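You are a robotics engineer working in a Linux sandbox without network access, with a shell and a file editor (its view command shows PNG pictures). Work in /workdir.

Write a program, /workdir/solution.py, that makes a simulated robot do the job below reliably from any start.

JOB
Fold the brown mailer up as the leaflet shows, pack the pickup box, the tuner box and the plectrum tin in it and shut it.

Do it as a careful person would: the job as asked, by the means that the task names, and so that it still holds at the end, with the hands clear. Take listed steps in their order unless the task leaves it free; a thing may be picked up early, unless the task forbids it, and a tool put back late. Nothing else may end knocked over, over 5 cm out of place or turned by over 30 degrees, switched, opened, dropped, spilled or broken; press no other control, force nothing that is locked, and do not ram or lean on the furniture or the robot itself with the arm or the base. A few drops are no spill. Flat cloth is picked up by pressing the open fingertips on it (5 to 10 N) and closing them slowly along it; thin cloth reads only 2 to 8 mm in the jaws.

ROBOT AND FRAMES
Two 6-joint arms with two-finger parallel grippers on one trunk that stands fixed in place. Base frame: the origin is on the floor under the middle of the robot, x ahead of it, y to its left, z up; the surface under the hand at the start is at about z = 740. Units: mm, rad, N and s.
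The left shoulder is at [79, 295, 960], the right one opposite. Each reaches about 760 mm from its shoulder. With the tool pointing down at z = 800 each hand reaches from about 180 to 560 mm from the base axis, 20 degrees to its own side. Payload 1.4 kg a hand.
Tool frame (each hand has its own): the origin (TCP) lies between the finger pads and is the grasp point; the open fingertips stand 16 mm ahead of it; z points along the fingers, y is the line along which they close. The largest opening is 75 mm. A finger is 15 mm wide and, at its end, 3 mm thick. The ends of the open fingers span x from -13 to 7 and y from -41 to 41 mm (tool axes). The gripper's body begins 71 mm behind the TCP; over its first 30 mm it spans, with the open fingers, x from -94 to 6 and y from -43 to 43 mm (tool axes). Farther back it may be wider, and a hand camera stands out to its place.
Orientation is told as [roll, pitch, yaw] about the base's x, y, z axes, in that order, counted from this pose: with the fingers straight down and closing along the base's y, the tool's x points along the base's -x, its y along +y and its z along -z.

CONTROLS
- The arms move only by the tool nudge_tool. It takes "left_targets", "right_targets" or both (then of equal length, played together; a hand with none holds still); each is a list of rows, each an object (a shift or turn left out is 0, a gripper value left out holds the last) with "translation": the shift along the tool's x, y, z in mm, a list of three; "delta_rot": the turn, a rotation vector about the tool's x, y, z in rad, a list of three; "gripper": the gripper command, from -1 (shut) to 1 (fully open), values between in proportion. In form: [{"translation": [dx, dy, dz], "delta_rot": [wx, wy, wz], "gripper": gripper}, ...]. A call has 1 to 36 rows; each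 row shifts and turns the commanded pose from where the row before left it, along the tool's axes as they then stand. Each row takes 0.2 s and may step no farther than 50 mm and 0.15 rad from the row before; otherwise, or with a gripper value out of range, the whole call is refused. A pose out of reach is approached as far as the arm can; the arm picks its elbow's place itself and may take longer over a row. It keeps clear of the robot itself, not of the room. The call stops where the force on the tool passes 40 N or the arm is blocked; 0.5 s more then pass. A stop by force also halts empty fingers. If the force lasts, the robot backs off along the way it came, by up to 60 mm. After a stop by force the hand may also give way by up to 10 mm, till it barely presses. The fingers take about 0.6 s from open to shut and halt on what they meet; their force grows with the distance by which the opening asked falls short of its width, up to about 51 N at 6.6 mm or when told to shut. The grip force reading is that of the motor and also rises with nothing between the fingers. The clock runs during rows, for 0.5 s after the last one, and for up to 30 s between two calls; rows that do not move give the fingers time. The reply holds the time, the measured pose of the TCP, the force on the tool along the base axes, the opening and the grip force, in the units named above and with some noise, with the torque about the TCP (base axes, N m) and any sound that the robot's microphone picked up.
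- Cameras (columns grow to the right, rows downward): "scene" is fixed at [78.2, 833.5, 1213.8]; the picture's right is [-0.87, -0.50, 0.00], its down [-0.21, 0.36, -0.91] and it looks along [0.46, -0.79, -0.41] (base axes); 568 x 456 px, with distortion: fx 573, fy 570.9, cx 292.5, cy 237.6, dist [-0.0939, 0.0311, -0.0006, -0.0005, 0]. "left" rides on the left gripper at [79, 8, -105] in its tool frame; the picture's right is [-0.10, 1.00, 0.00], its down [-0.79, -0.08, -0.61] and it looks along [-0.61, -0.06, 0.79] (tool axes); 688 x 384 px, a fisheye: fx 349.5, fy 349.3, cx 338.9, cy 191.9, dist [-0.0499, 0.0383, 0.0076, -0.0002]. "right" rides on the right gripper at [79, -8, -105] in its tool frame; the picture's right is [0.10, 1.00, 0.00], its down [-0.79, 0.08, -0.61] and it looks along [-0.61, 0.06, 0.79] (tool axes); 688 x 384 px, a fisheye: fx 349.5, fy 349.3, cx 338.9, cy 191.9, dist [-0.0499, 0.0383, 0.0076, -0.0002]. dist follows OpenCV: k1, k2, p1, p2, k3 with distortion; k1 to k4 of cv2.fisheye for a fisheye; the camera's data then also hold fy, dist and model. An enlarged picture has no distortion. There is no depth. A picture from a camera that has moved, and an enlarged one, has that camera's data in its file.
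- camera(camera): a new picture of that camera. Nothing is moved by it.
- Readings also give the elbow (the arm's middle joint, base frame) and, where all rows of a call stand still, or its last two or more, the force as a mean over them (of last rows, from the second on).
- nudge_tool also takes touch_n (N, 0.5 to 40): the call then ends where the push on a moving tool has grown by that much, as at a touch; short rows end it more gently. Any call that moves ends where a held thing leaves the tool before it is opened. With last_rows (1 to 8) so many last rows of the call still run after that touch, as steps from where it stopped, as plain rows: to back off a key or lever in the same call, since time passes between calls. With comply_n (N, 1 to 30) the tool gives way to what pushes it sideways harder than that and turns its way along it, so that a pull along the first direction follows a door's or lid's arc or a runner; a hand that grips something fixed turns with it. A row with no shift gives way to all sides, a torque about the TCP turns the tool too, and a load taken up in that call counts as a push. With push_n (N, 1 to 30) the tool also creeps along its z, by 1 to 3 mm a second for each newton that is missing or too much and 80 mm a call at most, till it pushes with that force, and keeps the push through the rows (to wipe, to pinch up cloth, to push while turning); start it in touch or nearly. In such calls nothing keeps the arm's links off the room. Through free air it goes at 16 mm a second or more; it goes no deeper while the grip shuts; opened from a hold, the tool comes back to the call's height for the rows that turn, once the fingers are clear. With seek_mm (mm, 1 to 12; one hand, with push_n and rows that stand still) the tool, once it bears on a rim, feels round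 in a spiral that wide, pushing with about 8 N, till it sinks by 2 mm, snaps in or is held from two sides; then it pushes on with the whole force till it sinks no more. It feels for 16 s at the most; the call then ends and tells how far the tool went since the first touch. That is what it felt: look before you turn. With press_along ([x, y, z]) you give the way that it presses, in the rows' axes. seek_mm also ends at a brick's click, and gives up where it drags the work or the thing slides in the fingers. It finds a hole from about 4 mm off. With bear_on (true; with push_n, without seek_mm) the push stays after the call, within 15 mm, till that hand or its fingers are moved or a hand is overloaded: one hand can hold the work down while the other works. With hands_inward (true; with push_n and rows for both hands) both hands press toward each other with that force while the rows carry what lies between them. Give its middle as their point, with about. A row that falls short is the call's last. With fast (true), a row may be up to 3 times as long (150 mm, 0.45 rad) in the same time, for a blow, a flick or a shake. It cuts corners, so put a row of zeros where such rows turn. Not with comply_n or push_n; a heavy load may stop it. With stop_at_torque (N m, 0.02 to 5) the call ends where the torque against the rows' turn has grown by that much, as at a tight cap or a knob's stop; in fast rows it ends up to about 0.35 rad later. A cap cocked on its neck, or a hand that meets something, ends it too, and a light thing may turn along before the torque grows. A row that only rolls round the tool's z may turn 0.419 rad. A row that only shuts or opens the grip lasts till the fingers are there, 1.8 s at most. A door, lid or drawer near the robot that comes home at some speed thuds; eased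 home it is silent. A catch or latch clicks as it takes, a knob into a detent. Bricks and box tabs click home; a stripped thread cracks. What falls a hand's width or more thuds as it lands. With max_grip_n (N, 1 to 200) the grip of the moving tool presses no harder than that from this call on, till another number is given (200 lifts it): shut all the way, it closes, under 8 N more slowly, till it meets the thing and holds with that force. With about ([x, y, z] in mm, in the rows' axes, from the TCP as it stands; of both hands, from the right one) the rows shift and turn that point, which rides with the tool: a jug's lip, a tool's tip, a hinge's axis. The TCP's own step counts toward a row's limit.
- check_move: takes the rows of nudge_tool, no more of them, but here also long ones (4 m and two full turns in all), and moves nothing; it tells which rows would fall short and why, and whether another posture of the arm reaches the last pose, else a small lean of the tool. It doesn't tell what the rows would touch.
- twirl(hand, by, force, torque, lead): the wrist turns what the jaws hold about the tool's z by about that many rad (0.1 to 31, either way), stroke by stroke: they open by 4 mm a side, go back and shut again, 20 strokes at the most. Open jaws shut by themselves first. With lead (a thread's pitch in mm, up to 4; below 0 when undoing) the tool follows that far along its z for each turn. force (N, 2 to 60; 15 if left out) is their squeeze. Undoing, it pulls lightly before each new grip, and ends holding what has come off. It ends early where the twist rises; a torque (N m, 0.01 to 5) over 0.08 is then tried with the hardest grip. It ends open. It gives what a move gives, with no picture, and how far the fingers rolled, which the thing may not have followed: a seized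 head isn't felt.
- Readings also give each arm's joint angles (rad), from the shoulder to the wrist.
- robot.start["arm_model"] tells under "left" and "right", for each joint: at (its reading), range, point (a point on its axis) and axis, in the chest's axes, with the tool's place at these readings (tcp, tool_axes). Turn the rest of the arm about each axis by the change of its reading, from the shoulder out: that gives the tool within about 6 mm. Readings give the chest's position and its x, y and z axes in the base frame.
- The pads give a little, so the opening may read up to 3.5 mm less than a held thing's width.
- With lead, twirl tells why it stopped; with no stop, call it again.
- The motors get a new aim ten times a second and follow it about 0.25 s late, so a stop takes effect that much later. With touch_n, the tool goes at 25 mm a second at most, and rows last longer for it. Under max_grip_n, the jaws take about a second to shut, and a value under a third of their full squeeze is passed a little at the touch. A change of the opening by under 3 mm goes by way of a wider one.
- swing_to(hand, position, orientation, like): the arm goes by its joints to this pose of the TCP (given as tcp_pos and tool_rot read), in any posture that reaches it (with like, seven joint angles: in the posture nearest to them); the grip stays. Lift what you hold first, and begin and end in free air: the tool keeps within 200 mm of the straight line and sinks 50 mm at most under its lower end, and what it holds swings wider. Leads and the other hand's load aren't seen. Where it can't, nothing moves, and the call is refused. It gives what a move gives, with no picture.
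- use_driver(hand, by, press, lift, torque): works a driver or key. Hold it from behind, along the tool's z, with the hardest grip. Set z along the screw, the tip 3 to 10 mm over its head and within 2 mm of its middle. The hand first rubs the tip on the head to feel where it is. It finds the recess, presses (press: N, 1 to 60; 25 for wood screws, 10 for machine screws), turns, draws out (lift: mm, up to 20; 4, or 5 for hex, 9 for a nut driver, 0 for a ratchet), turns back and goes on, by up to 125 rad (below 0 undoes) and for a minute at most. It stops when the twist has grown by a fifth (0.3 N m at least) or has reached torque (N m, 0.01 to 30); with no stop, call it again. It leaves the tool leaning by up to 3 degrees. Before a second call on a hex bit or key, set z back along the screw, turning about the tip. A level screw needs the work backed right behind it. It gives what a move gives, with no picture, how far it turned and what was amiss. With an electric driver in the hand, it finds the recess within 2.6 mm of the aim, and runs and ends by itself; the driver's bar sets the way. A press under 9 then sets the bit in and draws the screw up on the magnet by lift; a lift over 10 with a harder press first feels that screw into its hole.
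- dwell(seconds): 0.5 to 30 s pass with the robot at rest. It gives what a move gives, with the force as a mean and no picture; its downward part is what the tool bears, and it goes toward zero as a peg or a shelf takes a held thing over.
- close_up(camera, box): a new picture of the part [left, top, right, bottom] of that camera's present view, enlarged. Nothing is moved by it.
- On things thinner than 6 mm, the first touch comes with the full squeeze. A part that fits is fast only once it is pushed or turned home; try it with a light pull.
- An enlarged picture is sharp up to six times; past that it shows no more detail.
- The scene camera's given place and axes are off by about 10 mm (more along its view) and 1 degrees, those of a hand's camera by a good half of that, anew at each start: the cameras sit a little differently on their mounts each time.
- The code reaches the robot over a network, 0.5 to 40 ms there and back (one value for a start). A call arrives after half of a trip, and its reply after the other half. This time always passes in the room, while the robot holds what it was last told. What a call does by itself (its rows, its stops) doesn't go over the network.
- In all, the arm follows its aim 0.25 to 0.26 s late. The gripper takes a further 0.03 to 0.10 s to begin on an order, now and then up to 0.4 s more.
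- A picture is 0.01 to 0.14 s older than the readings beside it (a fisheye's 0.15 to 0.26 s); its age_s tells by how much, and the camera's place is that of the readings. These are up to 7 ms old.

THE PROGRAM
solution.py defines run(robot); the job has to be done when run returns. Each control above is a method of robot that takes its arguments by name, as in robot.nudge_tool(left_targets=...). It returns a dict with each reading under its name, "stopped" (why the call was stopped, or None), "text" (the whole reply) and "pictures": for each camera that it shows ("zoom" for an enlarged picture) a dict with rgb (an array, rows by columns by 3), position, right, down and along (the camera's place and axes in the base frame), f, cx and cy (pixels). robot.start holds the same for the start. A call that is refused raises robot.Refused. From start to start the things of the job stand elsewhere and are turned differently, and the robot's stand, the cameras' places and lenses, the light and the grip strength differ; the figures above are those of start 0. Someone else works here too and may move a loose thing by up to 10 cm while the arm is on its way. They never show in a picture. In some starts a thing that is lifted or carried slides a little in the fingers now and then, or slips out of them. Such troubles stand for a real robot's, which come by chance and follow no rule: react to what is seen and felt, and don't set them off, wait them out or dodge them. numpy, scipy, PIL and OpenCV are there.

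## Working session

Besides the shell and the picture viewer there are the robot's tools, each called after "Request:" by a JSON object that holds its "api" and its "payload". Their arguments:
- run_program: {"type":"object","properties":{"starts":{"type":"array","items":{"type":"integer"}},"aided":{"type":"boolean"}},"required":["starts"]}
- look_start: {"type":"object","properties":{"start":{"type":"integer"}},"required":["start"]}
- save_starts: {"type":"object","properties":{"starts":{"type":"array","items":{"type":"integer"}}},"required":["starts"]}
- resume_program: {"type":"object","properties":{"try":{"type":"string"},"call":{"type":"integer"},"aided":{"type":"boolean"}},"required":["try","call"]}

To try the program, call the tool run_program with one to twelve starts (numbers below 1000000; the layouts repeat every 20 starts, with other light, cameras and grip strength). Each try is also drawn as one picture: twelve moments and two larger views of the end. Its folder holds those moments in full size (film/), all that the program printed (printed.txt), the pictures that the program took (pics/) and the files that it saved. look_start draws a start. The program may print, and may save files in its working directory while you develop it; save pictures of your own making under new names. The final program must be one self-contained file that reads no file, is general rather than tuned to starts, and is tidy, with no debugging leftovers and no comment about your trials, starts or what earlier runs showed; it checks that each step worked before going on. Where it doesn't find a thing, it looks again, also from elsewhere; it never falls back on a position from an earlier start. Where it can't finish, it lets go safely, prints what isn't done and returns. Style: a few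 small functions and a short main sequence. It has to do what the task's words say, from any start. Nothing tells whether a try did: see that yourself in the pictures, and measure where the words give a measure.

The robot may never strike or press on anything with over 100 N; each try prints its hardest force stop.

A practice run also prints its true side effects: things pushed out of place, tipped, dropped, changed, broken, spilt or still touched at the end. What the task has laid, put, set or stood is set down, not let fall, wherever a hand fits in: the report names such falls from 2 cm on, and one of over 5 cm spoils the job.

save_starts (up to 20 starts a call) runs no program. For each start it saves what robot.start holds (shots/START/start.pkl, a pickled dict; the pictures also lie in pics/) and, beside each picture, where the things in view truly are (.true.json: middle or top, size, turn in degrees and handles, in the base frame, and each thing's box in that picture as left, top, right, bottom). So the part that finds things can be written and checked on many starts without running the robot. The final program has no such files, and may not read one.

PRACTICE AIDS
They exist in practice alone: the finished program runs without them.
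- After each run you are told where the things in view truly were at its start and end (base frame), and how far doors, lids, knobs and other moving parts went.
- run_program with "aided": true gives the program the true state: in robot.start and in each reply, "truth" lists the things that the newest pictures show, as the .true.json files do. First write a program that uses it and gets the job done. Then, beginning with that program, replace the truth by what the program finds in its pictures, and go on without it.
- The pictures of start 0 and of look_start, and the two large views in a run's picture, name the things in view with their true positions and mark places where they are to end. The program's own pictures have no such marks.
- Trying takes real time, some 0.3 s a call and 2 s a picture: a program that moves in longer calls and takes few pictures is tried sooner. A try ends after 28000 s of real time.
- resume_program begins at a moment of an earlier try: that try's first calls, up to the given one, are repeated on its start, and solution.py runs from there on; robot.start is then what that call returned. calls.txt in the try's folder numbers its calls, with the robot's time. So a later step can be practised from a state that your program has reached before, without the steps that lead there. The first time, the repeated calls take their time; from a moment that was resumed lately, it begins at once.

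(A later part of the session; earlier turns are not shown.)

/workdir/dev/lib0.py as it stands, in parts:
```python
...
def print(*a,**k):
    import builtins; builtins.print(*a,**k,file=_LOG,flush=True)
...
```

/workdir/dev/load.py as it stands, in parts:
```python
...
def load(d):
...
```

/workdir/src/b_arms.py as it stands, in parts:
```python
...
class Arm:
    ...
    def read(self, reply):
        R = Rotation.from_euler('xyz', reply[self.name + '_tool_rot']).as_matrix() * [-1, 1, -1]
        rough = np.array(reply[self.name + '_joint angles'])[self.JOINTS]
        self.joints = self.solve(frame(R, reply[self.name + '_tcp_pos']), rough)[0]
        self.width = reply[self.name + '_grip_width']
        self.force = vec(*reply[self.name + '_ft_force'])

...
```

View /tmp/g.png

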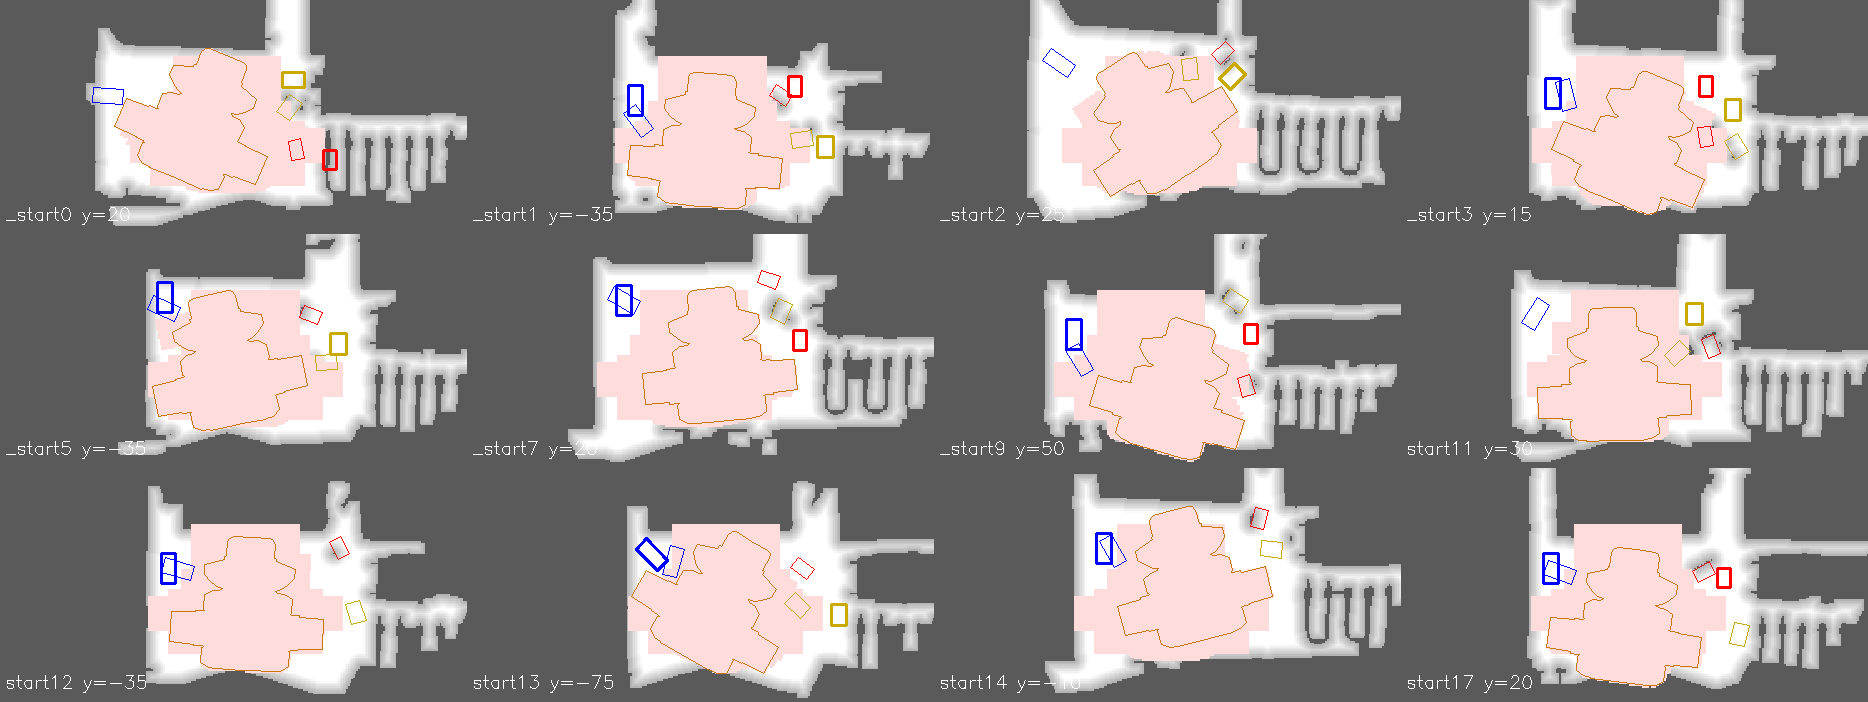

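```bash
cd /workdir; for e in 14 19 20 23; do echo "## e$e"; cat dev/e$e.py; done; cat runs/046_start4/log.txt | head -60 | cut -c1-170; ls runs/046_start4 runs/046_start4/pics | head -40; df -h /workdir | tail -1; du -sh runs; python3 -c "
import json,glob
print(open(sorted(glob.glob('/workdir/runs/072_start4/pics/*.json'))[-1]).read()[:900])
import pickle
D=pickle.load(open('/workdir/runs/073_start3/views.pkl','rb'))
for k,v in D['TR'].items(): print(k,{a:b for a,b in v.items() if a in('now','centre','yaw','tilt')})
"
```

```text
## e14
def swing(B,u,a): return B@hinge(vec(u,0,1.5),(0,-1,0),a)@inverse(B)
def run(robot):
    rig=begin(robot,'029_start4'); B=truebox(); s=RIGHT; c=Crease((51.5,0,1.5),(1,0,0))
    carry(rig,s,[swing(B,51.5,a) for a in (10,20)],step=20,tag='lift')
    carry(rig,s,[swing(B,51.5,-a) for a in (10,20,30,42)],step=20,tag='rest')
    let_up(rig,-s,50)
    carry(rig,s,[on_table(380,50,0)@inverse(B)],step=12,tag='carried'); peek(rig,-s); B=truebox()
    hold_down(rig,-s,B,(-33,0),leaning(-s,20,48,(0,1,0)),0,20)
    rig.go(s,20,rig[s].goal@frame(p=(0,0,-40)),step=15,tag='let')
    shot(rig,'let',(40,0,80),200); B=truebox()
    h=Hand(rig,s,B,leaning(s,45,0),(4,0,16))
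    h.go((*h.at(c.at(28,130)+(0,s*185,30)),0),h.at(c.at(20,130)+(0,s*160,0)),h.at(c.at(22,130)+(0,s*110,0)),step=25,tag='under')
    for a,r,v,t in ((35,125,90,.5),(50,110,72,1),(65,90,66,1.3),(80,68,66,2),(95,56,66,2.5),(110,55,66,3),(125,55,66,3.5),(135,55,66,4),(142,55,66,6)):
        h.go(h.at(c.at(a,r)+(0,s*v,0),c.force(a,t)),step=12,tag=f'a{a}'); note('  ',h.place)
        if a in(50,95,125,142): shot(rig,'fold',(20,0,90),170)
    h.go(h.at(c.at(135,55)+(0,s*65,0)),*[h.at(c.at(a,55)+(0,s*65,0)) for a in (110,85,60)],h.at(c.at(60,55)+(0,s*160,40)),step=20,tag='off')
    shot(rig,'off',(60,0,90),170)
## e19
@guarded
def run(robot):
    rig=begin(robot,'043_start4',160); B=truebox(); s=RIGHT
    rig[LEFT].relax(); rig.go(LEFT,20*DOWN,step=10,tag='H')
    h=Hand(rig,s,B,leaning(s,0,28)); QUIET[0]=1
    def ang(t):
        peek(rig,LEFT); r=rig.reply; a=[now('right '+k) for k in('outer wall','wall top','inner wall')]
        tab=88+68*cos(a[0])+7*cos(a[0]+a[1])+69*cos(sum(a)),1.5+68*sin(a[0])+7*sin(a[0]+a[1])+69*sin(sum(a))
        note(t,vec(*a),'tab',vec(*tab),'N',r['right_grasp_force'],'w',rig[s].width,'tip',h.place.round(),'F',rig[s].force.round(),now('front wall'),now('back wall'))
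    p=h.place; ang('start')
    h.go(7.5,rest=2); ang('sq7.5')
    for f in (8,16,24): h.go(f*DOWN,step=3); ang(f'down{f}')
    h.go(FREE,14,h.at(p+(0,0,12)),step=8); ang('open')
    h.go(6,rest=2); ang('sq6')
    p=h.place
    for a in (-8,-16,-24,0,8,16):
        h.go(h.at(p,6*DOWN,leaning(s,a,28)),step=4); ang(f'lean{a}')
    h.go(h.at(p),20); ang('open')
    h.go(40,h.at((-45, s * 85, 110)), step=20); ang('off')
## e20
def run(robot):
    rig=begin(robot,'039_start4',101); box=truebox(); side=RIGHT
    R = leaning(side, 30, 20, (0, 1, 0))
    hand = Hand(rig, side, box, R)
    def at(angle, reach, opening, v, force=FREE):
        hand.point = lowest_pad(R, opening)
        return *hand.at(FRONT.at(angle, reach, side * v), force), opening
    for hold,f in ((0,10),(0,10),(0,10),(30,10),(30,10),(30,10)):
        hand.go(at(60,110,30,66),at(60,60,30,66),at(85,56,24,66),*[at(angle, 53, 24, 66, FRONT.force(angle, force)) for angle, force in ((100, 2.5), (120, 3), (145, f))],step=15,tag='over')
        if hold: rig.take(rig.robot.dwell(seconds=hold))
        hand.go(at(135, 55, 24, 66), at(110, 58, 24, 66), at(85, 60, 30, 66), at(62, 62, 30, 66), at(62, 110, 30, 66), step=20, tag=f'off{hold}')
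        peek(rig,LEFT); note('rest',now('front wall'))
    rig.take(rig.robot.dwell(seconds=30)); peek(rig,LEFT); note('later',now('front wall'))
## e23
@guarded
def run(robot):
    rig=begin(robot,'058_start4',222); B=truebox(); s=RIGHT; stand_by(rig,s,B)
    hold_lid(rig,-s,B); crease_flap(rig,s,B); stand_by(rig,s,B); B=truebox()
    fold_wing(rig,s,B); shot(rig,'wing',(30,0,120),130)
    rig.go(-s,40,rig[-s].goal@frame(p=(0,0,-95)),step=25)
    fold_wing(rig,-s,B); leave_wings(rig,B); shot(rig,'wings',(30,0,120),130)
    for h in NAME: stand_by(rig,h,B)
    B=truebox(); shut_lid(rig,s,B)
    for h in NAME: stand_by(rig,h,B)
    rig.take(rig.robot.dwell(seconds=10)); shot(rig,'end',(0,0,60),110)
resumed 36
[38]hold l:156,53,3 e-6,6,-2 F1,1,23 w20 bm@350,23,742,2,0
[42]in r:176,-122,12 e1,5,3 F1,-6,1 w24 
[43]pried r:176,-107,52 e1,9,8 F7,-5,1 w24 rlw=42
[44]let r:175,-133,18 e0,-0,3 F-4,0,1 w24 rlw=16
[45] r:174,-102,30 e-1,-5,-6 F6,-1,-3 w24 rlw=34
[46]pinch r:175,-105,31 e-1,-1,2 F-2,0,0 w2 rlw=45
[50]hold l:-70,41,5 e2,3,2 F0,1,22 w20 
[51]front r:159,-105,90 e-2,-1,-1 F3,0,-1 w2 bm@349,23,754,2,14 fw=14 low=3 bw=2
[52] l:-72,39,14 e-0,1,-1 F-1,-1,-1 w20 bm@349,23,755,1,13 low=1
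[54] r:178,-103,33 e1,1,4 F-4,0,0 w2 bm@353,26,742,2,1 bw=-0
[56]hold l:-23,33,5 e2,6,1 F-1,0,21 w20 bm@353,26,741,2,0
[57]back r:147,-105,82 e-2,-1,-3 F-5,-0,1 w2 bm@352,25,741,1,0 bw=26
[58] l:-26,32,13 e-1,4,-2 F0,0,0 w20 bm@352,25,742,1,0
[60]moved r:175,-77,85 e1,-1,1 F-2,-1,-0 w2 bm@382,52,743,0,1
[63]hold l:-33,3,3 e-3,5,-1 F-1,1,21 w0 bm@382,52,741,1,0 bw=29
[64] r:134,-129,109 e1,0,-0 F3,0,-1 w20 rlw=24 bw=24
[66]back r:1,-76,42 e-11,-10,6 F2,-4,10 w0 bm@382,53,741,1,0 rbe=-15 rlw=27 l=-9 bw=142
[68]off r:78,-190,98 e-1,-0,-3 F2,-0,-0 w0 bw=124 l=2 rbe=-9 lbe=-9
[69] l:-30,-0,16 e0,3,-0 F-0,0,-1 w0 bw=85
time 233.8
[72] l:24,11,66 e0,0,0 F-1,-0,-1 w0 bw=82
   STOP stopped in row 6 (left hand): the arm was blocked (hand on something outside); the commanded pose is now the measured one ['the left forearm leant on something, u
[73]hold l:17,15,5 e-1,3,1 F-0,2,24 w0 bm@383,52,741,0,0 bw=72 l=-0
[76]a45 r:-72,-45,46 e-1,0,-3 F-4,0,0 w45 bm@386,51,741,2,0 fw=41
[77]front r:-84,-50,39 e0,0,0 F0,1,0 w34 bm@392,49,747,3,6 tb@465,-212,748,-14,0 fw=19
   STOP stopped in row 1 (left hand): the force on the tool passed its limit at 40 N (the readings are from after the stop); the commanded pose is now the measured one ['
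[79]off r:-54,-61,120 e8,2,5 F0,-0,-1 w30 bm@435,60,741,25,0 tb@472,-213,748,-25,0 fw=17 bw=75
time 318.7
[84]hold r:4,-39,2 e4,-7,-1 F3,0,16 w56 
[87]e10 l:-49,123,35 e4,4,2 F0,-1,1 w0 
[88]e40 l:-30,116,38 e5,3,4 F-0,1,1 w0 
[89]e70 l:-23,101,40 e2,1,4 F-1,0,1 w0 
[90]e100 l:-29,84,42 e-3,1,2 F-0,0,0 w0 
[91]e125 l:-45,73,40 e-10,3,-1 F0,0,-1 w0 
   FAR 1 left [366.1 118.  794.8] 3.5 [ 0.3  0.4  2.5 -0.3  1.3  2. ]
[92]e142 l:-63,70,34 e-19,6,-6 F1,0,2 w0 
   FAR 2 left [360.8 106.9 793.8] 8.3 [ 0.3  0.4  2.5 -0.3  1.3  2. ]
[94]off l:-42,173,69 e-4,5,-1 F2,-1,-1 w0 bm@434,60,741,25,0
   FAR 1 left [364.3 113.7 795.6] 5.3 [ 0.3  0.4  2.5 -0.3  1.3  2. ]
[97]e10 l:51,129,31 e-2,10,-2 F3,1,-0 w0 lbe=17
[98]e40 l:35,122,33 e-0,9,-1 F1,2,-1 w0 lbe=38
[99]e70 l:23,109,33 e-2,8,-3 F2,1,-2 w0 lbe=63
[100]e100 l:27,92,38 e1,7,-1 F-2,2,1 w0 lbe=89
   FAR 1 left [416.7 157.7 792.8] 3.5 [0.1 0.6 2.2 0.1 1.  2. ]
[101]e125 l:38,78,41 e2,6,-1 F-0,1,2 w0 lbe=118 bw=68
   FAR 2 left [430.8 148.9 794.7] 6.3 [0.1 0.6 2.2 0.1 1.  2. ]
[102]e142 l:52,71,39 e6,7,-1 F-1,1,0 w0 lbe=138 bw=56
   FAR 2 left [442.8 145.7 793.7] 7.0 [0.1 0.6 2.1 0.1 1.  2. ]
[104]off l:35,174,68 e-3,6,-2 F1,-0,-1 w0 bw=65 lbe=82
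   FAR 2 left [435.3 147.5 795.5] 6.6 [0.1 0.6 2.1 0.1 1.  2. ]
[110]hold l:-4,45,3 e-4,13,-0 F-0,1,24 w56 
[113]e10 r:-38,-121,49 e14,-3,15 F2,-1,0 w0 
[114]e40 r:-19,-114,54 e15,-1,19 F3,-0,-0 w0 
[115]e70 r:-13,-95,54 e11,5,17 F-2,1,2 w0 
[116]e100 r:-22,-78,52 e3,5,12 F-4,0,0 w0 
[117]e125 r:-38,-63,48 e-3,6,7 F2,-0,-0 w0 
[118]e142 r:-55,-54,41 e-10,7,1 F2,-1,-2 w0 
[120]off r:-33,-168,80 e5,-0,10 F-2,1,-0 w0 bm@435,60,741,25,0
runs/046_start4:
calls.txt
film
film.png
hist.pkl
log.txt
pics
printed.txt
solution.py

runs/046_start4/pics:
052_right.json
052_right.png
079_left.json
079_left.png
098_right.json
098_right.png
111_left.json
111_left.png
122_left.json
122_left.png
140_right.json
140_right.png
/dev/vda        252G  2.6G   79G   4% /
1.1G	runs
{"position": [94.8, -693.0, 1060.6], "right": [0.8982, -0.4396, 0.0], "down": [-0.1082, -0.2211, -0.9692], "along": [0.4261, 0.8705, -0.2462], "f": 1722.4, "cx": 411.5, "cy": 113.9, "age_s": 0.101}
brown mailer {'centre': [311.0, 18.0, 741.0], 'yaw': -112.0, 'tilt': 0}
pickup box {'centre': [516.0, 202.0, 749.0], 'yaw': -166.0, 'tilt': 0}
inside {'yaw': -112.0}
tuner box {'centre': [367.0, -304.0, 748.0], 'yaw': 29.0, 'tilt': 0}
plectrum tin {'centre': [393.0, -217.0, 748.0], 'yaw': 9.0, 'tilt': 0}
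front wall {'centre': [232.0, 50.0, 741.0], 'now': 0.0}
left front ear {'centre': [273.0, 150.0, 741.0], 'now': -0.0}
left outer wall {'centre': [357.0, 132.0, 741.0], 'now': -0.0}
right inner wall {'centre': [237.0, -164.0, 741.0], 'now': -0.0}
right wall top {'centre': [250.0, -130.0, 741.0], 'now': -0.0}
right outer wall {'centre': [264.0, -95.0, 741.0], 'now': -0.0}
right back ear {'centre': [348.0, -113.0, 741.0], 'now': 0.0}
left wall top {'centre': [371.0, 166.0, 741.0], 'now': -0.0}
right front ear {'centre': [192.0, -50.0, 741.0], 'now': -0.0}
back wall {'centre': [390.0, -14.0, 741.0], 'now': -0.0}
left inner wall {'centre': [384.0, 200.0, 741.0], 'now': -0.0}
red plug {'centre': [383.0, -375.0, 747.0], 'yaw': -90.0, 'tilt': 90}
red patch lead {'centre': [284.0, -405.0, 743.0]}
teal t-shirt {'centre': [371.0, 501.0, 784.0]}
left back ear {'centre': [429.0, 86.0, 741.0], 'now': 0.0}
left lid wing {'centre': [505.0, 49.0, 741.0], 'now': 0.0}
lid {'centre': [468.0, -45.0, 741.0], 'now': -0.0}
right lid wing {'centre': [429.0, -140.0, 741.0], 'now': 0.0}
tuck flap {'centre': [542.0, -76.0, 741.0], 'now': -0.0}
```

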